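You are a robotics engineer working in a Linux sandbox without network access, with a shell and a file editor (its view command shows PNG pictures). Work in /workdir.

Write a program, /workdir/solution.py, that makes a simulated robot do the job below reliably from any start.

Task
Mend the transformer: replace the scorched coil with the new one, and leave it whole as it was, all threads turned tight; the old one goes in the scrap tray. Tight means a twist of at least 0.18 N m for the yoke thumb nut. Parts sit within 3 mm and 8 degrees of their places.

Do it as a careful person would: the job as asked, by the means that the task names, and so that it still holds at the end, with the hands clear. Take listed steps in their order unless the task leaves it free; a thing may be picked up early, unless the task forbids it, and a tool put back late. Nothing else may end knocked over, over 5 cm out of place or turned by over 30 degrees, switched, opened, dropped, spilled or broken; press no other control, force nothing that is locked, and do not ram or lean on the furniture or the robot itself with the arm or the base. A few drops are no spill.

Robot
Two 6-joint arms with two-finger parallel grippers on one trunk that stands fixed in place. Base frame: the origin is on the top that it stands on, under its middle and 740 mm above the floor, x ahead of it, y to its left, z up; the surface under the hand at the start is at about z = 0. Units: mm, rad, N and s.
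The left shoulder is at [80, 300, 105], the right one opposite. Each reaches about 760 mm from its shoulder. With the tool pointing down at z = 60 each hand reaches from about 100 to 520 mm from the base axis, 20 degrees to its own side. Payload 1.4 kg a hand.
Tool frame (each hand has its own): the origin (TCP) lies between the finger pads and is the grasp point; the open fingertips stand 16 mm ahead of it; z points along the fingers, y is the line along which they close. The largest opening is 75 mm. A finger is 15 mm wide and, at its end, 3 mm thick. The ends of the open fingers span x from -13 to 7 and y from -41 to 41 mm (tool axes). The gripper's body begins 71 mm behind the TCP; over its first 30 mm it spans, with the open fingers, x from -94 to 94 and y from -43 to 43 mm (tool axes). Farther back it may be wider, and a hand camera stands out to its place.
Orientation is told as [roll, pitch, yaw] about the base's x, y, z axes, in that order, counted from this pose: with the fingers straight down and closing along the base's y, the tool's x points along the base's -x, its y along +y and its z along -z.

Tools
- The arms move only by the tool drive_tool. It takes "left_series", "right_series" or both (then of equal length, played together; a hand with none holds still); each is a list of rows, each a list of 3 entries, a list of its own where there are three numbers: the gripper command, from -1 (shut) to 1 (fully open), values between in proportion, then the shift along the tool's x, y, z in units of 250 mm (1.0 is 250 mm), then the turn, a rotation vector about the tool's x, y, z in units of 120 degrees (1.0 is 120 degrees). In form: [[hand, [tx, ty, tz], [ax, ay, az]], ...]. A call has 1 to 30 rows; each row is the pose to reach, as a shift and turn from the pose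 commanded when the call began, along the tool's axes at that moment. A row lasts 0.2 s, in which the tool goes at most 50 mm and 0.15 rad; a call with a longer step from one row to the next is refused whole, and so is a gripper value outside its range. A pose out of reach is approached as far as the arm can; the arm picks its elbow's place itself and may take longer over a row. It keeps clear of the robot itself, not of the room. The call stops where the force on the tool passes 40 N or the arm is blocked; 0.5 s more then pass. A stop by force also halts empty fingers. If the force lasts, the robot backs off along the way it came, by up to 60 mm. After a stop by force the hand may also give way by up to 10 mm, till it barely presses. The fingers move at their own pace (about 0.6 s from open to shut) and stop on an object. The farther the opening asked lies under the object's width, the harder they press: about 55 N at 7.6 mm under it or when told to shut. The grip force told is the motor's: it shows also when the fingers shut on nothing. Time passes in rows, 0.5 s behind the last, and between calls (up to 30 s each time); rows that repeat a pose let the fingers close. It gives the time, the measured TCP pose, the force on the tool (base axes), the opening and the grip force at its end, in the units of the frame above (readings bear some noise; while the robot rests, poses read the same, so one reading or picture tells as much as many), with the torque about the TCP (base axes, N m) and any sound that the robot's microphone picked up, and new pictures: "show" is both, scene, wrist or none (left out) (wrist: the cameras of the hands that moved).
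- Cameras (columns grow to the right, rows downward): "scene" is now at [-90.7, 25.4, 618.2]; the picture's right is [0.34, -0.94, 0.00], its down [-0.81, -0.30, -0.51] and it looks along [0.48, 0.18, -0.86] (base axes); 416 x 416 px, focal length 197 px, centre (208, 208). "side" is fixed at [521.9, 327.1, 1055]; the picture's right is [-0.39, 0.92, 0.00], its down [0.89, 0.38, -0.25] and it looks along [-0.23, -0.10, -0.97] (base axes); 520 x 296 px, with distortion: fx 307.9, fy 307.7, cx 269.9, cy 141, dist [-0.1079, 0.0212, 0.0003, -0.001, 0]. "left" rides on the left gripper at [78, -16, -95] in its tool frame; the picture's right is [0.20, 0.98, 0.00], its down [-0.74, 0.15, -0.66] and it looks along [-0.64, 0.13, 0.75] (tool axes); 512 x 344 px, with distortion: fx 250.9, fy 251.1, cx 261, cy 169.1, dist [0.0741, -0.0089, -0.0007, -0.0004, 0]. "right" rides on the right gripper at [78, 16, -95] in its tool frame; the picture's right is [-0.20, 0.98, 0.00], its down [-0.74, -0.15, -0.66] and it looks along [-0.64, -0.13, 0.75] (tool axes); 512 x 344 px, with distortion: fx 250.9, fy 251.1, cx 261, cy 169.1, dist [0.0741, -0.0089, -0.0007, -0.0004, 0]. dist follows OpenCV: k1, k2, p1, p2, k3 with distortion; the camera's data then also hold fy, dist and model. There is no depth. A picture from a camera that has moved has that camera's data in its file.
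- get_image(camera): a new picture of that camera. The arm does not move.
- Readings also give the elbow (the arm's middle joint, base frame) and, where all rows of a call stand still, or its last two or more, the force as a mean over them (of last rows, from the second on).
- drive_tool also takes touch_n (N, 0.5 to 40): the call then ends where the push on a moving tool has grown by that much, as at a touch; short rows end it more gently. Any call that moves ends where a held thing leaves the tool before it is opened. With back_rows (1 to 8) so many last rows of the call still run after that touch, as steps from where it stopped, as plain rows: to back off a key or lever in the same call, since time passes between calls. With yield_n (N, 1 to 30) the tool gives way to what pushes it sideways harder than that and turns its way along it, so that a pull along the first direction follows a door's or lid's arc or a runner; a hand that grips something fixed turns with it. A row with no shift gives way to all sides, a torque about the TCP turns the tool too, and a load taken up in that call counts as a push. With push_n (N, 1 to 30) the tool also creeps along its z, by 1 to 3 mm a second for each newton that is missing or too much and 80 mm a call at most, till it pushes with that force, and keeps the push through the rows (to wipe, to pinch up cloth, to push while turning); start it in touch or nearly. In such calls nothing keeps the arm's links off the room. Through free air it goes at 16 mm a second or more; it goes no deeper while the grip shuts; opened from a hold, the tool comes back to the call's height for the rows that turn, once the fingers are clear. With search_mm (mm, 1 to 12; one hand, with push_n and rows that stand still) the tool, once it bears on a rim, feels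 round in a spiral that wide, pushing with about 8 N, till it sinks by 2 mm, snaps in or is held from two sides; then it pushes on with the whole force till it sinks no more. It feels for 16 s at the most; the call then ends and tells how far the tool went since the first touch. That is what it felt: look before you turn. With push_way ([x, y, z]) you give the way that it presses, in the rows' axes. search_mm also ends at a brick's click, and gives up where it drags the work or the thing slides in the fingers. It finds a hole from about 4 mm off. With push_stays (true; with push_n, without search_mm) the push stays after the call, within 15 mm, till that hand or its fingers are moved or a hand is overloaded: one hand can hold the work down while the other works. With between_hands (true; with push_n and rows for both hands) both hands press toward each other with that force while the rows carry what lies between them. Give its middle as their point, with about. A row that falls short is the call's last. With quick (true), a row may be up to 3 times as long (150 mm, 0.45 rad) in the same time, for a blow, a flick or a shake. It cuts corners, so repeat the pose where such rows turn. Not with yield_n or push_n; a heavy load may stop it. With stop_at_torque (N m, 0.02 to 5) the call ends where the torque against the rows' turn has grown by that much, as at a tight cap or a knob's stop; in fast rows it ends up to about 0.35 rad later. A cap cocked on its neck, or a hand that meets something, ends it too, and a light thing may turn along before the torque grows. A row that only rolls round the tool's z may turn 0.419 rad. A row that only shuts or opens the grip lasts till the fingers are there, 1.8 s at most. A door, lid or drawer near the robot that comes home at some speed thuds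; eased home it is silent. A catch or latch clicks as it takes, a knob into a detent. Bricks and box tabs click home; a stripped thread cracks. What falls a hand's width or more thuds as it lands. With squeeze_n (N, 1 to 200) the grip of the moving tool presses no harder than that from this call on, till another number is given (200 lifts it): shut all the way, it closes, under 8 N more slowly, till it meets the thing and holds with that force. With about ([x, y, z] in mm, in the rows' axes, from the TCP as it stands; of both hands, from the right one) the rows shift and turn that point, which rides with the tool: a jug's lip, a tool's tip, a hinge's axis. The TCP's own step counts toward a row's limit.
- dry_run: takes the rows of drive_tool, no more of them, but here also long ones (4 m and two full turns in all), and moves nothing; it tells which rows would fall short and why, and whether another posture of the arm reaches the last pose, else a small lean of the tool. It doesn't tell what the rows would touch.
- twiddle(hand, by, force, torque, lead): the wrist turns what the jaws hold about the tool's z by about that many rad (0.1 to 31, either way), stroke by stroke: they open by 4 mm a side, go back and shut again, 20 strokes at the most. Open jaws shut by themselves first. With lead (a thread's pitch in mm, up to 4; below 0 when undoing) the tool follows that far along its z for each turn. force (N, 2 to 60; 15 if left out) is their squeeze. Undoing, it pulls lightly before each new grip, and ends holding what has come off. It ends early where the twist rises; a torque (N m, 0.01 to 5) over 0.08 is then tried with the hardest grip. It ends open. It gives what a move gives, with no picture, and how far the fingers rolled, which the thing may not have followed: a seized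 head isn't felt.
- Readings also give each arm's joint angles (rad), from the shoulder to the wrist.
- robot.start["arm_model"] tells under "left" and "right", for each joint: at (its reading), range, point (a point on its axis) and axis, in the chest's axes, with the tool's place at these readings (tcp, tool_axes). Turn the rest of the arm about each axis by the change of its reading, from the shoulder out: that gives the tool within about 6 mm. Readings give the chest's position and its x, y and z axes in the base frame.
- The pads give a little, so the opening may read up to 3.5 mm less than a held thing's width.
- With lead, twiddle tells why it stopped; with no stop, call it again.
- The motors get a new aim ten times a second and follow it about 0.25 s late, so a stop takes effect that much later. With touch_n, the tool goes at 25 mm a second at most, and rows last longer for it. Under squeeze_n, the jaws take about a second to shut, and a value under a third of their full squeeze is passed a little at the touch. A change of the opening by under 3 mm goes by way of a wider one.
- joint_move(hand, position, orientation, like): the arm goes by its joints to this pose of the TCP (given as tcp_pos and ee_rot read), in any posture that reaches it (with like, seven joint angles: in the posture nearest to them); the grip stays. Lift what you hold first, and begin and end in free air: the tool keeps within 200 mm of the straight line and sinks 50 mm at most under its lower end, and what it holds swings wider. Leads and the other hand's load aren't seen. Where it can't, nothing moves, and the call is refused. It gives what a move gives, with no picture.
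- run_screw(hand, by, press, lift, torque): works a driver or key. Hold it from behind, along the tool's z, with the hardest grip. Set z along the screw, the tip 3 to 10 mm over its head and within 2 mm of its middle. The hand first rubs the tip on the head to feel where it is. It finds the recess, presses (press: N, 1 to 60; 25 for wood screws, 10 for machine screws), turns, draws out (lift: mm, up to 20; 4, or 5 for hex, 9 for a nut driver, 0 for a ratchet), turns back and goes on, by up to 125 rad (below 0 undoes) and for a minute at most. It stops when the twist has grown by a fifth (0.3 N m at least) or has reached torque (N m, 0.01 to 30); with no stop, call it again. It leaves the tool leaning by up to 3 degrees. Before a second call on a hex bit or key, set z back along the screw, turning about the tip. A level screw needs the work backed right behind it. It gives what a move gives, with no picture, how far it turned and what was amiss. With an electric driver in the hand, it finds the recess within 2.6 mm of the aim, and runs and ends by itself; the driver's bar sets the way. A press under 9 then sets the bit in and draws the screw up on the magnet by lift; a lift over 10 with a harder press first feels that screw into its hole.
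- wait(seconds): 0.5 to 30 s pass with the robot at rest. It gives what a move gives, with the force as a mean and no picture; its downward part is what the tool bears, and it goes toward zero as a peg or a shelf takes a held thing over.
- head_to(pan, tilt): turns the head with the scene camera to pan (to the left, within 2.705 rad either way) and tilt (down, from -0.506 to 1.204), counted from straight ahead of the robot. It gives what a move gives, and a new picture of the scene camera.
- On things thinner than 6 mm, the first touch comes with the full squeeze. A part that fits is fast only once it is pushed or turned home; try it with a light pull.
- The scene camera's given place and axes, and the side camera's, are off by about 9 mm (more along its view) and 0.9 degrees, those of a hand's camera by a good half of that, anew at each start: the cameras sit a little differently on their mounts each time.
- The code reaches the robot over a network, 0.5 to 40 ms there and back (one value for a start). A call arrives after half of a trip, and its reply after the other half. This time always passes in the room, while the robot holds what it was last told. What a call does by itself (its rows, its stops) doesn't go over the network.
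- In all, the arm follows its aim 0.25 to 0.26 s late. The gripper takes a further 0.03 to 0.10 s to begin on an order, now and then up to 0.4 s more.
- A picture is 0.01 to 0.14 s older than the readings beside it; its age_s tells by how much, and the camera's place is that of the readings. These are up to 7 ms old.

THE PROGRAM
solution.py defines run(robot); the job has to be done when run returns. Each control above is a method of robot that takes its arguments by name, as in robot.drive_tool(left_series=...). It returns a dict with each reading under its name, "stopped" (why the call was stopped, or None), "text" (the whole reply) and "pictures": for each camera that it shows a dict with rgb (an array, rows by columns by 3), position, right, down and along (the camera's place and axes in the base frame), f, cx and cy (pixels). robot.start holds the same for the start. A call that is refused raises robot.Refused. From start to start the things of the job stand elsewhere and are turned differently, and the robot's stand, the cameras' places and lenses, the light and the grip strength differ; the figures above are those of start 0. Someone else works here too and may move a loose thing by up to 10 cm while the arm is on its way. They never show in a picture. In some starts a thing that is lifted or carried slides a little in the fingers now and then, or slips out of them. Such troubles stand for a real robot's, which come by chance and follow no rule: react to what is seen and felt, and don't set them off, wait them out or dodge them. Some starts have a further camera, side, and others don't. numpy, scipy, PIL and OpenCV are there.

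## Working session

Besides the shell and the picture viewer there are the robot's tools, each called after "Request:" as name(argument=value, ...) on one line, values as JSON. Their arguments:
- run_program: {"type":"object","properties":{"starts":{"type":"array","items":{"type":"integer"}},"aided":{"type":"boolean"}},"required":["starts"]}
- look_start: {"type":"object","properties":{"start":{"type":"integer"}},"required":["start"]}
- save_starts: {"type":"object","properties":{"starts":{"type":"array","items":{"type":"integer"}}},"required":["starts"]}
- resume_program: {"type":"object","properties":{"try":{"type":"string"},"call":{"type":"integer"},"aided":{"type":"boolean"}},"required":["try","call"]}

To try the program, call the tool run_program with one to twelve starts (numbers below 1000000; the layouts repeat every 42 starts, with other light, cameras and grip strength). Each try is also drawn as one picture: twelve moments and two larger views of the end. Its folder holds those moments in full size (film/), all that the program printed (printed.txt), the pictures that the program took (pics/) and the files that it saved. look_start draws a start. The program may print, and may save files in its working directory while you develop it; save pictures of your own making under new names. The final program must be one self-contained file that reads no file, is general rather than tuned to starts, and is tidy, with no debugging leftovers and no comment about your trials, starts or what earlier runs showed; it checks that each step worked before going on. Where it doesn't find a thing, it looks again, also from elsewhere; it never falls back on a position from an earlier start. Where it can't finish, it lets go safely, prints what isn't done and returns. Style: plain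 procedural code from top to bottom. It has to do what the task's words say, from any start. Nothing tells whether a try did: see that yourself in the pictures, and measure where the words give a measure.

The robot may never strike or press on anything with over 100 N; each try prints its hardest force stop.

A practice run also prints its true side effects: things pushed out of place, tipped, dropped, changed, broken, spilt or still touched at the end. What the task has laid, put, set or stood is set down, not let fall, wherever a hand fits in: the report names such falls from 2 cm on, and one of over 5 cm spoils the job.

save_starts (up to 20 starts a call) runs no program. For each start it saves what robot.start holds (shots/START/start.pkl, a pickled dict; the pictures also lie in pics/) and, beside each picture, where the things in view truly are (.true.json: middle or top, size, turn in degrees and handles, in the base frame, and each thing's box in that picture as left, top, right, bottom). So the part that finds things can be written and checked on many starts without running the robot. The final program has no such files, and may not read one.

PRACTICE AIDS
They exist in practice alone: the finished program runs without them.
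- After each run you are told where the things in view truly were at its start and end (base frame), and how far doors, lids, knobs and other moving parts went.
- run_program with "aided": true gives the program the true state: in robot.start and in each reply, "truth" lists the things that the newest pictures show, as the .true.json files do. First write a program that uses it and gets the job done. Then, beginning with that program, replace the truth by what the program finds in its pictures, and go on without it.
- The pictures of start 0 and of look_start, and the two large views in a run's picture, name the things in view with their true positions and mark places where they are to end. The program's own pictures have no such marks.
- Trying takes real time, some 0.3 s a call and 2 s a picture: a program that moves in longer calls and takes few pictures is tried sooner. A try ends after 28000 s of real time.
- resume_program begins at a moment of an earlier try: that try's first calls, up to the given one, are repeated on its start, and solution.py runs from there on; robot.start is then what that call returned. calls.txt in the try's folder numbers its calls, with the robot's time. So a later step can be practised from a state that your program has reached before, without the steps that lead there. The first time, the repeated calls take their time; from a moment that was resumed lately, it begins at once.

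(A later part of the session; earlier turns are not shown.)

```bash
cd /workdir && cat src/a_*.py src/b_*.py src/c_*.py
```

```text
from functools import lru_cache

import cv2
import numpy as np
from numpy.linalg import inv, norm
from scipy.linalg import block_diag
from scipy.spatial import ConvexHull
from scipy.spatial.transform import Rotation

UP = np.array([0.0, 0.0, 1.0])
DOWN_AXES = np.diag([-1.0, 1.0, -1.0])
RANDOM = np.random.default_rng(0)


class Setback(Exception):
    """A step didn't work."""


# ---------------------------------------------------------------- poses (4 x 4 matrices, mm)

def pose(place=(0, 0, 0), axes=np.eye(3)):
    m = np.eye(4)
    m[:3, :3], m[:3, 3] = axes, place
    return m


def turn(vector):
    return cv2.Rodrigues(np.array(vector, float))[0]


def turn_of(axes):
    return Rotation.from_matrix(axes).as_rotvec()


def twist(six):
    return pose(six[:3], turn(six[3:]))


def twist_of(m):
    return np.r_[m[:3, 3], turn_of(m[:3, :3])]


def adjoint(m):
    """Changes twists from the axes of the pose `m` to the axes in which `m` is given."""
    return np.block([[m[:3, :3], np.cross(m[:3, 3], m[:3, :3].T).T], [np.zeros((3, 3)), m[:3, :3]]])


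def flat(x, y, z=0.0, yaw=0.0):
    return pose((x, y, z), turn(UP * yaw))


def yaw_of(m):
    return np.arctan2(m[1, 0] - m[0, 1], m[0, 0] + m[1, 1])


def lean_of(m):
    return np.arccos(np.clip(m[2, 2], -1, 1))


def carry(m, points):
    return points @ m[:3, :3].T + m[:3, 3]


def lifted(place, height):
    return pose(UP * height) @ place


def apart(one, other):
    return norm(one[:2, 3] - other[:2, 3])


def heading(angle):
    return np.array([np.cos(angle), np.sin(angle), 0.0])


def wrap(angle, period=2 * np.pi):
    return (angle + period / 2) % period - period / 2


# ---------------------------------------------------------------- shapes, built from convex solids

BENCH, PLATE, BRASS, RED, BLUE, BROWN, COPPER, IRON, STEEL, FINGER, HOLE, OTHER = range(12)


def solid(corners, paint, step=2.5):
    """A convex solid: its face planes, and points along its edges with the two faces that meet there."""
    corners = np.array(corners, float)
    hull = ConvexHull(corners)
    edges = []
    for i, beside in enumerate(hull.neighbors):
        for k, j in enumerate(beside):
            one, other = hull.equations[i, :3], hull.equations[j, :3]
            a, b = corners[np.delete(hull.simplices[i], k)]
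            if i < j and one @ other < 0.9999 and norm(b - a) > 0.3:
                count = max(1, round(norm(b - a) / step))
                edges += [np.r_[a + (b - a) * (n + 0.5) / count, (b - a) / norm(b - a), one, other]
                          for n in range(count)]
    return np.unique(hull.equations.round(5), axis=0), np.array(edges), paint


def box(x, y, half_x, half_y, low, high, paint, step=2.5):
    return solid([(x + i * half_x, y + j * half_y, z) for i in (-1, 1) for j in (-1, 1) for z in (low, high)],
                 paint, step)


def drum(x, y, rings, paint, sides):
    """A round solid, given by the radius and height of its rings."""
    return solid([heading(2 * np.pi * k / sides) * radius / np.cos(np.pi / sides) ** (2 / 3) + (x, y, z)
                  for k in range(sides) for radius, z in rings], paint, 2.0)


def disc(x, y, radius, z, paint=HOLE):
    return drum(x, y, [(radius, z), (radius, z + 0.1)], paint, 12)


def moved(solids, m):
    axes = m[:3, :3]
    return [(np.c_[planes[:, :3] @ axes.T, planes[:, 3] - planes[:, :3] @ axes.T @ m[:3, 3]],
             np.c_[carry(m, edges[:, :3]), edges[:, 3:] @ np.kron(np.eye(3), axes.T)], paint)
            for planes, edges, paint in solids]


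def shape(solids, dots=()):
    edges = np.vstack([s[1] for s in solids])
    return {"planes": np.vstack([s[0] for s in solids]),
            "first": np.cumsum([0] + [len(s[0]) for s in solids[:-1]]),
            "edges": edges, "dots": np.array(dots, float), "size": edges[:, :3].max(0),
            "owner": np.concatenate([np.full(len(s[1]), i) for i, s in enumerate(solids)]),
            "paints": np.array([s[2] for s in solids])}


def lowest(body, place):
    return carry(place, body["edges"][:, :3])[:, 2].min()


def clearance(bodies, points):
    """About how far each point is from the nearest of these shapes, given with their places."""
    least = np.full(len(points), np.inf)
    for body, place in bodies:
        heights = body["planes"][:, :3] @ carry(inv(place), points).T + body["planes"][:, 3:]
        least = np.minimum(least, np.maximum.reduceat(heights, body["first"]).min(0))
    return least
# Each paint's brightness, redness and blueness relative to the bench: middle and spread.
PAINT_TONES = [((-0.05, 0.0, 0.0), (0.25, 0.035, 0.03)),
               ((-0.56, 0.14, 0.19), (0.27, 0.05, 0.06)),
               ((-0.45, 0.36, -0.6), (0.4, 0.1, 0.17)),
               ((-0.8, 1.15, 0.04), (0.35, 0.25, 0.1)),
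               ((-0.65, -0.28, 0.72), (0.35, 0.2, 0.17)),
               ((-1.22, 0.31, 0.04), (0.35, 0.07, 0.06)),
               ((-0.85, 0.7, -0.4), (0.35, 0.17, 0.2)),
               ((-1.0, 0.13, 0.06), (0.3, 0.08, 0.05)),
               ((-0.12, 0.19, 0.09), (0.35, 0.045, 0.04)),
               ((-1.17, 0.13, 0.04), (0.25, 0.055, 0.04)),
               ((-1.85, 0.3, -0.1), (0.5, 0.2, 0.35)),
               ((-0.5, 0.3, 0.1), (0.9, 0.6, 0.6))]

# The transformer's own axes: x along its plate toward the scorched coil, z up from the bench.
STUD_X, STUD_TOP, LEG_X, LEG_TOP, COIL_SEAT, STRAP_TOP = 88.0, 114.0, 39.0, 79.0, 33.0, 103.0
PLATE_TOP, COIL_HEIGHT, NUT_HEIGHT, YOKE_HEIGHT, TRAY_FLOOR = 8.3, 44.0, 16.0, 24.0, 4.0
PITCH, THREAD = 1.0, 6.0  # a nut's rise in one turn, and the rise at which it leaves the thread

# A finger from its tip back: z, its near and far x, its inner and outer y beyond half the opening.
FINGER_RINGS = [(13.8, 6.7, -3.8, -0.15, 2.45), (4, 7.4, -12.8, -0.2, 3.8), (-13.3, 7.3, -27.4, 0.4, 6.9),
                (-32, 8, -44, 1.5, 13.9), (-50.5, 8, -52, 1.5, 23.5), (-62, 8, -52, 2.5, 24.5)]


def coil_solids(paint):
    top = COIL_HEIGHT
    winding = [(i * a, j * b, z) for a, b in ((23, 17), (17, 23)) for i in (-1, 1) for j in (-1, 1)
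               for z in (2, top - 2)]
    return [box(0, 0, 25, 25, 0, 2, paint), box(0, 0, 25, 25, top - 2, top, paint), solid(winding, OTHER, 30),
            box(0, 0, 15.5, 15.5, top, top + 0.1, HOLE), box(0, 0, 15.5, 15.5, -0.1, 0, HOLE)]


def nut_solids():
    head = [(12.3, 4.5), (13, 5.2), (13, NUT_HEIGHT - 0.7), (12.3, NUT_HEIGHT)]
    return [drum(0, 0, head, BRASS, 24), drum(0, 0, [(7, 0), (7, 4.5)], BRASS, 12),
            disc(0, 0, 3.3, NUT_HEIGHT), disc(0, 0, 3.3, -0.1)]


def yoke_solids():
    top = YOKE_HEIGHT
    return [box(0, 0, 100, 11.9, top - 0.4, top, STEEL), box(0, 0, 100, 11.9, top - 4, top - 0.4, OTHER, 30),
            box(0, 0, 53.2, 14, 0, top - 4, IRON)]


def tray_solids():
    return ([box(0, 0, 75, 60, 0, TRAY_FLOOR, RED)] + [box(x, 0, 2.5, 60, 0, 40, RED) for x in (-72.5, 72.5)]
            + [box(0, y, 75, 2.5, 0, 40, RED) for y in (-57.5, 57.5)])


def core_solids():
    solids = [box(0, 0, 109.3, 54.8, 0, PLATE_TOP, PLATE, 3.5), box(0, 0, 58, 25, PLATE_TOP, COIL_SEAT, OTHER, 30)]
    for side, paint in ((-1, RED), (1, BLUE)):
        solids += [disc(side * LEG_X, -40, 7, PLATE_TOP, paint),
                   drum(side * STUD_X, 0, [(3, PLATE_TOP), (3, STUD_TOP)], OTHER, 8),
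                   box(side * LEG_X, 0, 13.8, 13.8, COIL_SEAT, LEG_TOP, IRON)]
    return solids + moved(coil_solids(RED), pose((-LEG_X, 0, COIL_SEAT)))


@lru_cache
def fingers(gap, grow=0.0):
    """The gripper in its tool frame; grown, it serves as a mask."""
    solids = []
    for side in (-1, 1):
        rings = [[(x, side * (gap / 2 + y), z + grow) for x in (near + grow, far - grow)
                  for y in (inner - grow, outer + grow)] for z, near, far, inner, outer in FINGER_RINGS]
        solids += [solid(rings[k] + rings[k + 1], OTHER if grow or k > 2 else FINGER, 1.5) for k in range(5)]
    return shape(solids + [box(-13, gap / 2 - 8, 17 + grow, 33 + grow, -75, -61 + grow, OTHER, 30),
                           box(-13, 0, 14, 50, -90, -68 + grow, OTHER, 30)])


# paints, mark, spot: the colours by which a thing is spotted, their middle and their rough radius; turns: in how
# many positions it looks the same; rests: the rolls about its x at which it may lie after a fall; width, grip: what
# the fingers span, and the height of the grasp point; middle: the height about which it is gripped when it lies
# askew; seat: its place on the transformer; entry: how far above that it meets the leg or the studs.
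COIL = {"mark": (0, 0, 38), "spot": 18, "turns": 4, "rests": (0, np.pi / 2), "sway": 1, "width": 50, "grip": 36, "middle": 22,
        "seat": pose((LEG_X, 0, COIL_SEAT)), "entry": LEG_TOP - COIL_SEAT}
NUT = {"solids": nut_solids(), "paints": [BRASS], "mark": (0, 0, 13), "spot": 9, "turns": 12,
       "rests": (0, 0.7, np.pi / 2, np.pi), "sway": 0, "width": 26, "grip": 20, "middle": 10,
       "thread": THREAD, "entry": STUD_TOP - STRAP_TOP - THREAD}
THINGS = {"transformer": {"solids": core_solids(), "paints": [RED], "mark": (-LEG_X, 0, 60), "spot": 18, "turns": 1},
          "tray": {"solids": tray_solids(), "paints": [RED], "mark": (0, 0, 20), "spot": 40, "turns": 2},
          "first nut": {**NUT, "seat": pose((STUD_X, 0, STRAP_TOP))},
          "second nut": {**NUT, "seat": pose((-STUD_X, 0, STRAP_TOP))},
          "yoke": {"solids": yoke_solids(), "paints": [STEEL, IRON], "mark": (0, 0, 20), "spot": 35, "turns": 2,
                   "rests": (0, np.pi / 2, np.pi), "sway": 1, "width": 28, "grip": 21, "middle": 12,
                   "dots": [(x, 0, YOKE_HEIGHT + 1) for x in (-30, 30)],
                   "seat": pose((0, 0, LEG_TOP)), "entry": STUD_TOP - STRAP_TOP + 4},
          "old coil": {**COIL, "solids": coil_solids(BROWN), "paints": [BROWN]},
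          "new coil": {**COIL, "solids": coil_solids(BLUE), "paints": [BLUE]}}


def make_things():
    """The things of the job. A part has a "place" of its own, or a "rise" and a "play" on the transformer."""
    things = {name: {**thing, "name": name, "body": shape(thing["solids"], thing.get("dots", ())), "place": None,
                     "missing": False, "fallen": False, "tight": False, "rise": None, "play": np.eye(4)}
              for name, thing in THINGS.items()}
    for name in ("first nut", "second nut", "yoke", "old coil"):
        things[name]["rise"] = 0.0
    return things


def mounted(thing):
    return thing["rise"] is not None


def on_core(part):
    return part["seat"] @ lifted(part["play"], part["rise"])


def body_of(things, thing, without=None):
    """A thing's shape; the transformer's includes the parts that are on it."""
    if thing["name"] != "transformer":
        return thing["body"]
    solids = thing["solids"] + [one for part in things.values() if mounted(part) and part is not without
                                for one in moved(part["solids"], on_core(part))]
    return shape([one for one in solids if one[2] != HOLE])


def place_of(things, thing):
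    return things["transformer"]["place"] @ on_core(thing) if mounted(thing) else thing["place"]


def surroundings(things, without=None):
    """The shapes and places of the things that are known to stand on the bench."""
    return [(body_of(things, thing, without), thing["place"]) for thing in things.values()
            if thing["place"] is not None and not thing["missing"] and thing is not without]


def rolled(part, roll):
    """Turns a part about the line along its x through its middle."""
    return pose(UP * part["middle"], turn((roll, 0, 0))) @ pose(-UP * part["middle"])


def lying(part, roll):
    """A part's pose when it lies on the bench at this roll, its middle over the origin."""
    return lifted(rolled(part, roll), -lowest(part["body"], rolled(part, roll)))


def turnings(place, count):
    return [place @ flat(0, 0, 0, 2 * np.pi * k / count) for k in range(count)]


def settled(thing, place):
    """A seen pose, levelled unless the thing lies askew; then the one that looks the same and has its x most level."""
    if thing["turns"] == 4 and lean_of(place) > np.pi / 2:
        place = place @ rolled(thing, np.pi)
    if not thing["fallen"] or lean_of(place) * thing["body"]["size"][0] < 2.5:
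        return flat(*place[:3, 3], yaw_of(place))
    return min(turnings(place, 180 if "thread" in thing else thing["turns"]), key=lambda turned: abs(turned[2, 0]))
```

```bash
cd /workdir && cat src/d_*.py src/e_*.py
```

```text
# ---------------------------------------------------------------- pictures

def project(view, points):
    """Pixels of points given in the camera's axes."""
    depth = np.maximum(points[..., 2], 1.0)
    x, y = points[..., 0] / depth, points[..., 1] / depth
    k1, k2, p1, p2, k3 = view["dist"]
    r = np.minimum(x * x + y * y, 2.5)
    gain = 1 + r * (k1 + r * (k2 + r * k3))
    return np.stack([view["cx"] + view["f"] * (x * gain + 2 * p1 * x * y + p2 * (r + 2 * x * x)),
                     view["cy"] + view["fy"] * (y * gain + 2 * p2 * x * y + p1 * (r + 2 * y * y))], -1)


def within(view, pixels, rim=0):
    height, width = view["rgb"].shape[:2]
    return np.all((pixels >= rim) & (pixels <= np.array([width, height]) - 1 - rim), axis=-1)


def read(image, pixels):
    pixels = pixels.astype(np.float32)
    return cv2.remap(image, pixels[..., 0], pixels[..., 1], cv2.INTER_LINEAR, borderMode=cv2.BORDER_REPLICATE)


def tones(rgb):
    """Each pixel's brightness, redness and blueness, as logarithms relative to the green bench."""
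    log = np.log(cv2.GaussianBlur(rgb, (0, 0), 0.7) + 8)
    tone = np.stack([log.mean(2), log[..., 0] - log[..., 1], log[..., 2] - log[..., 1]], -1)
    bench = np.array([4.85, -0.29, -0.15])
    for spread in (2.0, 1.3, 1.0):
        near = np.all(np.abs(tone - bench) < np.array([0.4, 0.08, 0.06]) * spread, -1) & (tone[..., 1] < -0.14)
        if near.sum() > 1500:
            bench = np.median(tone[near], 0)
    return (tone - bench).astype(np.float32)


def camera_pose(picture):
    axes = np.array([picture[k] for k in ("right", "down", "along")]).T
    return pose(picture["position"], Rotation.from_matrix(axes).as_matrix())


def make_view(picture):
    """A picture with its lens, its camera's pose and, for each paint, how well each pixel matches it."""
    rgb = picture["rgb"].astype(np.float32)
    tone = tones(rgb)
    likely = np.empty((OTHER + 1,) + rgb.shape[:2], np.float32)
    for paint, (middle, spread) in enumerate(PAINT_TONES):
        off = (((tone - np.float32(middle)) / np.float32(spread)) ** 2).sum(-1)
        likely[paint] = (1 + off / 8) ** -5.5 / np.prod(spread)
    likely /= likely.sum(0)
    return {"rgb": rgb, "paint": likely, "camera": camera_pose(picture),
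            "f": picture["f"], "fy": picture.get("fy", picture["f"]), "cx": picture["cx"], "cy": picture["cy"],
            "dist": np.array(picture.get("dist", np.zeros(5)), float)}


# ---------------------------------------------------------------- fitting a shape's outline to a picture

def cast(body, seen, rays):
    """How far along each ray (camera's axes) a shape at the pose `seen` is hit, and which of its solids."""
    normals = (body["planes"][:, :3] @ seen[:3, :3].T).astype(np.float32)
    height = (body["planes"][:, 3] - normals @ seen[:3, 3]).astype(np.float32)
    slope = normals @ rays.T.astype(np.float32)
    slope[np.abs(slope) < 1e-6] = 1e-6
    reach = -height[:, None] / slope
    enter = np.maximum.reduceat(np.where(slope < 0, reach, 0), body["first"])
    leave = np.minimum.reduceat(np.where(slope > 0, reach, np.inf), body["first"])
    enter[enter >= leave] = np.inf
    return enter.min(0), enter.argmin(0)


def outline(view, body, seen, others):
    """The shape's visible outline: points, a way outward from each, and the paints inside and outside."""
    points, along, one, other = (body["edges"][:, k:k + 3] for k in (0, 3, 6, 9))
    look = points - inv(seen)[:3, 3]
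    ahead = carry(seen, points)
    keep = ((one * look).sum(1) * (other * look).sum(1) < 0) & (ahead[:, 2] > 20)
    keep &= within(view, project(view, ahead), 4) & (norm(ahead[:, :2], axis=1) < 1.5 * ahead[:, 2])
    points, ahead, owner = points[keep], ahead[keep], body["owner"][keep]
    outward = np.cross(along[keep], look[keep])
    outward *= (np.sign((outward * (one + other)[keep]).sum(1)) / norm(outward, axis=1))[:, None]
    outward *= ahead[:, 2:] / view["f"]
    rays = np.vstack([carry(seen, points + outward * k) for k in (-2.0, -0.3, 0.8, 2.0)])
    depth, hit = cast(body, seen, rays)
    paint = np.where(np.isfinite(depth), body["paints"][hit], BENCH)
    for other_body, other_seen in others:
        other_depth, other_hit = cast(other_body, other_seen, rays)
        nearer = other_depth < depth
        paint[nearer], depth[nearer], hit[nearer] = other_body["paints"][other_hit[nearer]], other_depth[nearer], -1
    paint, hit, depth = paint.reshape(4, -1), hit.reshape(4, -1), depth.reshape(4, -1)
    keep = (hit[1] == owner) & np.isfinite(depth[1]) & (depth[2] > 0.98)
    keep &= (paint[0] == paint[1]) & (paint[2] == paint[3]) & (paint[1] != paint[2])
    keep &= (paint[1] != OTHER) & (paint[2] != OTHER)
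    return points[keep], outward[keep], paint[1][keep], paint[2][keep]


def contrast(maps, inner, outer, at_inner, at_outer):
    """From -1 to 1: how well the pixels on the two sides of outline points have the paints expected."""
    height, width = maps.shape[1:]

    def lead(pixels):
        x = np.clip(np.rint(pixels[..., 0]).astype(int), 0, width - 1)
        y = np.clip(np.rint(pixels[..., 1]).astype(int), 0, height - 1)
        return maps[inner, y, x] - maps[outer, y, x]
    return (lead(at_inner) - lead(at_outer)) / 2


def rough_fit(view, body, seen, others, spread, levels=(6.0, 4.0, 2.5, 1.5), tries=500):
    """Search poses round `seen`; the columns of `spread` are its likely errors (twists in the shape's axes)."""
    guess, middle, width = seen, np.zeros(spread.shape[1]), np.eye(spread.shape[1])
    for blur in levels:
        maps = np.array([cv2.GaussianBlur(m, (0, 0), blur * 0.7) for m in view["paint"]])
        points, outward, inner, outer = outline(view, body, seen, others)
        if len(points) < 12:
            break
        pick = RANDOM.permutation(len(points))[:220]
        points, outward, inner, outer = points[pick], outward[pick], inner[pick], outer[pick]
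        sides = np.vstack([points - outward * (1 + blur / 2), points + outward * (1 + blur / 2)])
        for _ in range(3):
            draws = middle + RANDOM.normal(size=(tries, len(middle))) @ width.T
            moves = draws @ spread.T
            turned = sides @ Rotation.from_rotvec(moves[:, 3:]).as_matrix().transpose(0, 2, 1)
            pixels = project(view, carry(guess, turned + moves[:, None, :3]))
            match = contrast(maps, inner, outer, pixels[:, :len(points)], pixels[:, len(points):]).mean(1)
            best = draws[np.argsort(0.002 * (draws ** 2).sum(1) - match)[:tries // 16]]
            middle = best.mean(0)
            width = np.linalg.cholesky(np.cov(best.T) * 1.4 + width @ width.T * 0.08)
        seen = guess @ twist(spread @ middle)
    return seen


def measure_edges(view, body, seen, others, reach):
    """For each outline point: the offset of the picture's edge (px), its weight, and its change with a twist."""
    points, outward, inner, outer = outline(view, body, seen, others)
    if len(points) < 8:
        return np.zeros(0), np.zeros(0), np.zeros((0, 6))
    pixels = project(view, carry(seen, points))
    slope = np.stack([project(view, carry(seen, points + 0.01 * e)) - pixels for e in np.eye(3)], 1) / 0.01
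    along = np.einsum("nk,nkp->np", np.cross(outward, points - inv(seen)[:3, 3]), slope)
    normal = along[:, ::-1] * (1, -1) / norm(along, axis=1)[:, None]
    normal *= np.sign((np.einsum("nk,nkp->np", outward, slope) * normal).sum(1))[:, None]
    steps = np.arange(-reach - 1.5, reach + 1.6, 0.5)
    line = pixels[:, None] + normal[:, None] * steps[None, :, None]
    beside = normal[:, None, ::-1] * (1, -1)
    colours = sum(read(view["rgb"], line + beside * k) for k in (-1, 0, 1)) / 3
    steep = norm(colours[:, 4:] - colours[:, :-4], axis=2)
    line, steps = line[:, 3:-3], steps[3:-3]
    before, here, after = steep[:, :-2], steep[:, 1:-1], steep[:, 2:]
    fits = contrast(view["paint"], inner[:, None], outer[:, None], line - 2.5 * normal[:, None],
                    line + 2.5 * normal[:, None])
    merit = np.where((here >= before) & (here > after), here / (here + 25) * np.clip(fits + 0.15, 0, 0.8), 0)
    rows, best = np.arange(len(points)), (merit * np.exp(-(steps / reach) ** 2)).argmax(1)
    before, here, after = before[rows, best], here[rows, best], after[rows, best]
    offset = steps[best] + 0.25 * np.clip((before - after) / np.minimum(before - 2 * here + after, -1e-3), -1, 1)
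    shift = np.einsum("nkp,np->nk", slope, normal)
    return offset, merit[rows, best] / 0.6, np.c_[shift, np.cross(points, shift)]


def measure_dots(view, body, seen, others, reach):
    """The same for the dark dots on a shape's top, which are sought along its x. Their offsets count in 6 px."""
    offset, merit, change = [], [], []
    window = np.mgrid[-2 * reach - 4:2 * reach + 4.1:0.25, -5:5.1:0.25, 0:1][..., 0].transpose(1, 2, 0)
    for dot in body["dots"]:
        ahead, pixels = carry(seen, dot), project(view, carry(seen, dot + window))
        hidden = any(cast(*other, ahead[None])[0] < 0.99 for other in others + [(body, seen)])
        if hidden or not within(view, pixels).all():
            continue
        patch = cv2.GaussianBlur(np.log(read(view["rgb"], pixels).mean(2) + 8), (0, 0), 4)
        xx, yy, xy = (cv2.Sobel(patch, -1, *order)[16:-16, 14:-14] for order in ((2, 0), (0, 2), (1, 1)))
        darkness = 4 * np.sqrt(np.maximum(xx * yy - xy ** 2, 0)) * (xx > 0)
        pixel = project(view, ahead)
        slope = np.array([project(view, carry(seen, dot + 0.01 * e)) - pixel for e in np.eye(3)]).T / 0.06
        offset += list((pixels[16:-16, 14:-14].reshape(-1, 2)[darkness.argmax()] - pixel) / 6)
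        merit += [250 * (darkness.max() > 0.04)] * 2
        change += list(np.c_[slope, np.cross(dot, slope)])
    return np.array(offset), np.array(merit), np.reshape(change, (-1, 6))


def fine_fit(view, body, seen, others, spread, guess=None, reaches=(5, 4, 3, 2, 2)):
    """Refine a pose on the picture's edges. Gives it, the share of the outline found, and its information."""
    guess = seen if guess is None else guess
    amount = np.linalg.pinv(spread) @ twist_of(inv(guess) @ seen)
    for reach in reaches:
        edges = measure_edges(view, body, seen, others, reach)
        if not len(edges[0]):
            return seen, 0.0, np.zeros((6, 6))
        offset, merit, change = map(np.concatenate, zip(edges, measure_dots(view, body, seen, others, reach)))
        step, slope = np.zeros(len(amount)), change @ spread
        for _ in range(4):
            miss = offset - slope @ step
            weight = 0.6 * merit / (1 + (miss / (0.3 * reach)) ** 2) ** 2
            step = np.linalg.solve(slope.T * weight @ slope + np.eye(len(step)), slope.T * weight @ offset - amount)
        amount = amount + step
        seen = guess @ twist(spread @ amount)
    found = np.mean(np.minimum(merit * 3, 1) * (np.abs(miss) < 1.0))
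    return seen, found, change.T * weight @ change


def match(view, body, seen, others):
    """From 0 to 1: how well the picture has the shape's paints where they would show, and the bench round them."""
    ahead = carry(seen, body["edges"][::5, :3])
    ways = ahead[:, :2] / np.maximum(ahead[:, 2:], 20)
    steps = np.linspace(-0.12, 1.12, 26)
    rays = np.stack(np.meshgrid(steps, steps), -1).reshape(-1, 2) * np.ptp(ways, axis=0) + ways.min(0)
    rays = np.c_[rays, np.ones(len(rays))]
    depth, hit = cast(body, seen, rays)
    paint, pixels = np.where(np.isfinite(depth), body["paints"][hit], BENCH), project(view, rays)
    shown = within(view, pixels) & (norm(rays, axis=1) < 1.8)
    for other_body, other_seen in others:
        shown &= cast(other_body, other_seen, rays)[0] >= depth
    if shown[paint != BENCH].sum() < 0.45 * (paint != BENCH).sum():
        return 0.0
    shown &= (paint != OTHER) & (paint != HOLE)
    paint, (x, y) = paint[shown], np.rint(pixels[shown]).astype(int).T
    counts, likely = np.bincount(paint, minlength=1), np.bincount(paint, view["paint"][paint, y, x], minlength=1)
    weights = np.minimum(counts, 40) / max(1, np.minimum(counts, 40).sum())
    return np.exp(weights @ np.log(likely / np.maximum(counts, 1) + 0.03)) if len(paint) > 40 else 0.0


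# ---------------------------------------------------------------- the arms

JOINTS = [0, 1, 3, 4, 5, 6]
TRAIL = np.array([4, 6, 8, 5, 3, 6]) / 1000  # how far friction makes each joint trail its command, rad
SAFE_HEIGHT = 138.0
WRIST = np.array([-44.0, 0.0, -135.0])
# The outermost points of the open hand, in tool axes: fingertips, fingers, their bases and the camera.
HAND = np.array([(x, side * y, z) for side in (-1, 1) for x, y, z in (
    (7, 42, 16), (-13, 42, 16), (-35, 52, -20), (8, 62, -50), (-45, 62, -50), (-92, 62, -50), (-92, 20, -60),
    (55, 20, -100), (100, 20, -100))], float)


def make_arm(robot, name):
    """An arm's model and state. "pose" is where the tool truly is, "aim" its command as the robot reckons."""
    start = robot.start
    model, chest = start["arm_model"][name], np.array(start["chest position"])
    axes = np.array(model["axis"])[JOINTS]
    arm = {"robot": robot, "name": name, "range": np.array(model["range"])[JOINTS],
           "at": np.array(model["at"])[JOINTS], "points": np.array(model["point"])[JOINTS] + chest,
           "axes": axes / norm(axes, axis=1)[:, None],
           "tool": pose(model["tcp"] + chest, Rotation.from_matrix(np.array(model["tool_axes"]).T).as_matrix()),
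           "offset": np.zeros(6), "sag": np.zeros(6), "grip": 1.0, "load": None, "views": [],
           "landmark": None, "anchor": None, "doubt": np.diag(np.square([0.01, 0.015, 0.015, 0.03, 0.03, 0.04])),
           "crowding": np.zeros(CELLS.shape[:3], np.float32)}
    take_reading(arm, start)
    arm["aim"] = arm["read"]
    arm["mount"] = inv(arm["read"]) @ camera_pose(start["pictures"][name])
    arm["base"] = arm["points"][0] * (1, 1, 0)
    return arm


def forward(arm, joints):
    """The tool's pose at these joint angles, and how it moves with each of them."""
    m, points, axes = np.eye(4), [], []
    for point, axis, angle in zip(arm["points"], arm["axes"], joints - arm["at"]):
        points.append(carry(m, point))
        axes.append(m[:3, :3] @ axis)
        spin = turn(axis * angle)
        m = m @ pose(point - spin @ point, spin)
    m = m @ arm["tool"]
    return m, np.c_[np.cross(axes, m[:3, 3] - points), axes].T


def solve(arm, target, joints):
    """The joint angles near `joints` that come closest to this pose, and by how much they miss it."""
    for _ in range(20):
        m, slope = forward(arm, joints)
        miss = np.r_[target[:3, 3] - m[:3, 3], 200 * cv2.Rodrigues(target[:3, :3] @ m[:3, :3].T)[0][:, 0]]
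        if norm(miss) < 0.02:
            break
        slope[3:] *= 200
        step = np.linalg.solve(slope.T @ slope + 10 * np.eye(6), slope.T @ miss)
        joints = joints + step * min(1, 0.5 / np.abs(step).max())
    return joints, norm(miss)


def azimuth(arm, place):
    way = place[:3, 3] - arm["base"]
    return np.arctan2(way[1], way[0])


def radius(arm, place):
    return norm(place[:2, 3] - arm["base"][:2])


def posture(arm, target):
    """The joint readings, elbow up, at which the tool truly has this pose, and their room to the joints' ends."""
    way = azimuth(arm, target)
    roll = wrap(yaw_of(target[:3, :3] @ DOWN_AXES) - way) * -np.sign(arm["axes"][5] @ arm["tool"][:3, 2])
    joints, miss = solve(arm, target, np.array([way * arm["axes"][0, 2], 0.3, 1.3, 1.3, 1.57, roll]))
    joints = joints - arm["offset"]
    room = min(np.min(joints - arm["range"][:, 0]), np.min(arm["range"][:, 1] - joints), 2.6 - joints[2])
    return joints, room if miss < 0.1 else -1.0


def in_reach(arm, *targets):
    return all(posture(arm, target)[1] > 0.03 for target in targets)


def take_reading(arm, reply):
    name = arm["name"]
    axes = Rotation.from_euler("xyz", reply[name + "_ee_rot"]).as_matrix() @ DOWN_AXES
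    arm["read"] = pose(reply[name + "_tcp_pos"], axes)
    arm["joints"] = solve(arm, arm["read"], np.array(reply[name + "_joint angles"])[JOINTS])[0]
    arm["pose"] = forward(arm, arm["joints"] + arm["offset"])[0]
    arm["force"], arm["torque"] = np.array(reply[name + "_contact_force"]), np.array(reply[name + "_torque"])
    arm["gap"], arm["stopped"] = reply[name + "_finger_gap"], reply.get("stopped")
    if "commanded pose is now" in reply["text"]:
        arm["aim"] = arm["read"]


def drive(arm, aims, gap=None, show="none", **options):
    """Play a row for each of these commanded poses."""
    if gap is not None:
        arm["grip"] = gap / 37.5 - 1
    steps = [twist_of(inv(arm["aim"]) @ aim) for aim in aims]
    rows = [[arm["grip"], (step[:3] / 250).tolist(), (step[3:] / (2 * np.pi / 3)).tolist()] for step in steps]
    try:
        reply = arm["robot"].drive_tool(**{arm["name"] + "_series": rows}, show=show, **options)
    except arm["robot"].Refused as refusal:
        raise Setback(f"a move was refused: {refusal}") from refusal
    arm["aim"] = aims[-1]
    take_reading(arm, reply)
    if arm["load"] and arm["gap"] < arm["load"]["thing"]["width"] - 10:
        load, arm["load"] = arm["load"], None
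        load["thing"].update(place=arm["pose"] @ load["in_hand"], missing=True, fallen=True)
        arm["sag"] = load["sag"]
        raise Setback(f"the {load['thing']['name']} slipped out of the fingers")
    return reply


def set_gap(arm, gap):
    drive(arm, [arm["aim"]], min(gap, 75))


def lead(arm, postures):
    """Commands for a run of joint readings, each joint led by as much as it is going to trail."""
    last, way, aims = arm["joints"], np.zeros(6), []
    for joints in postures:
        way = np.clip(way + (joints - last) / 0.003, -1, 1)
        command = np.clip(joints + arm["sag"] + TRAIL * way, arm["range"][:, 0] + 0.003, arm["range"][:, 1] - 0.003)
        aims.append(forward(arm, command)[0])
        last = joints
    return aims


def between(one, other, share):
    return one @ twist(twist_of(inv(one) @ other) * share)


def row_count(one, other, step, spin):
    way = twist_of(inv(one) @ other)
    return max(1, int(np.ceil(max(norm(way[:3]) / step, norm(way[3:]) / spin))))


def follow(arm, postures, rest=1, free=True):
    """Run through these joint readings. In free air, learn from where the arm ends how much it sags."""
    aims, last = [], arm["aim"]
    for aim in lead(arm, postures):
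        count = row_count(last, aim, 48, 0.145)
        aims += [between(last, aim, (k + 1) / count) for k in range(count)]
        last = aim
    aims += [last] * rest
    for first in range(0, len(aims), 30):
        drive(arm, aims[first:first + 30])
        if arm["stopped"]:
            raise Setback(f"the {arm['name']} arm was stopped: {arm['stopped']}")
    if free and norm(arm["force"]) > 15 and norm((forward(arm, postures[-1])[0] - arm["read"])[:3, 3]) > 10:
        raise Setback(f"the {arm['name']} arm has met something")
    if free:
        arm["sag"] = np.clip(arm["sag"] + 0.4 * np.clip(postures[-1] - arm["joints"], -0.03, 0.03), -0.05, 0.05)


def gripping(height, yaw, tilt=0.0):
    """The tool's pose on an upright thing, its pads upright too; `tilt` points the fingers forward."""
    return pose(UP * (height + 2 * tilt), turn(UP * yaw) @ DOWN_AXES @ turn((0, -tilt, 0)))


def leaned(arm, place, lean):
    """The same pose with the fingers leaning away from the arm's base."""
    return pose(place[:3, 3], turn(heading(azimuth(arm, place) - np.pi / 2) * lean) @ place[:3, :3])


def eased(arm, place):
    """The same pose, leaned as little as it takes to bring it into reach."""
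    for lean in np.arange(0, 0.9, 0.015):
        if posture(arm, leaned(arm, place, lean))[1] > 0.015:
            return leaned(arm, place, lean)
    return place


def move(arm, target, step=10.0, free=True):
    """Go straight to a true pose."""
    count = max(2, row_count(arm["pose"], target, step, 0.1))
    follow(arm, [posture(arm, eased(arm, between(arm["pose"], target, (k + 1) / count)))[0] for k in range(count)],
           free=free)


def touch_down(arm, target, press=5.0, farthest=20.0):
    """Lower the hand till something bears it, with about `press` N; `target` is where that is expected."""
    depth = press
    move(arm, lifted(target, -depth), 5, free=False)
    while arm["pose"][2, 3] - target[2, 3] + depth < press - 1 and depth < farthest:
        depth += 3
        move(arm, lifted(target, -depth), 5, free=False)


def relax(arm):
    """Command the pose that the arm has, so that it presses on nothing."""
    follow(arm, [arm["joints"]], rest=0, free=False)


# ---------------------------------------------------------------- keeping clear of the room

CELL, LEVEL = 10.0, 30.0
CELLS = np.mgrid[0:300:LEVEL, -300:900:CELL, -900:900:CELL].transpose(1, 2, 3, 0)[..., [1, 2, 0]]


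def update_map(arm, things):
    """How crowded the space is with unknown things, from 0 to 1. What the camera has seen the bench through is
    free, and so is all above it."""
    free = (norm(CELLS[..., :2] - arm["base"][:2], axis=-1) < 150) & (CELLS[..., 2] > 60)
    for view in arm["views"]:
        ahead = carry(inv(view["camera"]), CELLS)
        pixels = project(view, ahead)
        shown = within(view, pixels) & (norm(ahead[..., :2], axis=-1) < 1.5 * ahead[..., 2])
        bench = cv2.erode(cv2.blur(view["paint"][BENCH], (3, 3)), np.ones((3, 3))) > 0.6
        free[shown] |= bench[tuple(np.rint(pixels[shown]).astype(int).T[::-1])]
    free = np.logical_or.accumulate(free)
    homes = [(thing["body"], thing["home"]) for thing in things.values() if "home" in thing]
    for body, place in surroundings(things) + homes:
        over = np.all(np.abs(carry(inv(place), CELLS[0])[..., :2]) < body["size"][:2] + 8, axis=-1)
        free[:, over] = True
    arm["crowding"] = np.array([0.7 * cv2.GaussianBlur(level, (0, 0), 1.5) + 0.3 * cv2.GaussianBlur(level, (0, 0), 4.5)
                                for level in np.float32(~free)])


def crowding(arm, points):
    cells = ((points - CELLS[0, 0, 0] + (CELL / 2, CELL / 2, -10)) / (CELL, CELL, LEVEL)).astype(int)[:, [2, 0, 1]]
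    return arm["crowding"][tuple(np.clip(cells, 0, np.array(CELLS.shape[:3]) - 1).T)]


def hand_points(arm, hand):
    """The outermost points of the hand and of the wrist's housing, with the tool at this pose."""
    wrist = pose(carry(hand, WRIST))
    outward = heading(azimuth(arm, wrist))
    return np.vstack([carry(hand, HAND), wrist[:3, 3] + outward * 60, wrist[:3, 3] + outward * 95])


def underside(arm, hand):
    """The height of the lowest point of the hand and its load."""
    load, low = arm["load"], carry(hand, HAND)[:, 2].min()
    return min(low, lowest(load["thing"]["body"], hand @ load["in_hand"])) if load else low


def aloft(arm, place, farthest=np.inf):
    """A pose above `place` that is clear of the things on the bench, leaned and drawn in as far as that takes."""
    for lean in np.arange(0, 0.9, 0.05):
        drawn_in = max(0, radius(arm, place) - farthest, 400 * (lean - 0.4))
        above = leaned(arm, pose(-heading(azimuth(arm, place)) * drawn_in) @ place, lean)
        above = lifted(above, max(0, SAFE_HEIGHT - underside(arm, above)))
        if in_reach(arm, above):
            break
    return above


def route(arm, stations):
    """Joint readings that lead through these poses."""
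    postures, joints, place = [], arm["joints"], arm["pose"]
    for station in stations:
        goal = posture(arm, station)[0]
        count = max(row_count(place, station, 35, 0.13), int(np.abs(goal - joints).max() / 0.13) + 1)
        postures += [joints + (goal - joints) * (k + 1) / count for k in range(count)]
        joints, place = goal, station
    return postures


def travel(arm, target):
    """Go up, round the arm's base as far drawn in as the room asks, and down to a true pose."""
    def cost(postures):
        hands = [forward(arm, joints + arm["offset"])[0] for joints in postures]
        return 0.02 * len(hands) + np.sum([crowding(arm, hand_points(arm, hand)).sum() ** 2 for hand in hands])

    up, down = [aloft(arm, arm["pose"])], [aloft(arm, target), target]
    detours = [[]] + [[aloft(arm, arm["pose"], farthest), aloft(arm, target, farthest)] for farthest in (300, 220, 140)]
    follow(arm, min((route(arm, up + detour + down) for detour in detours), key=cost), rest=2)
```

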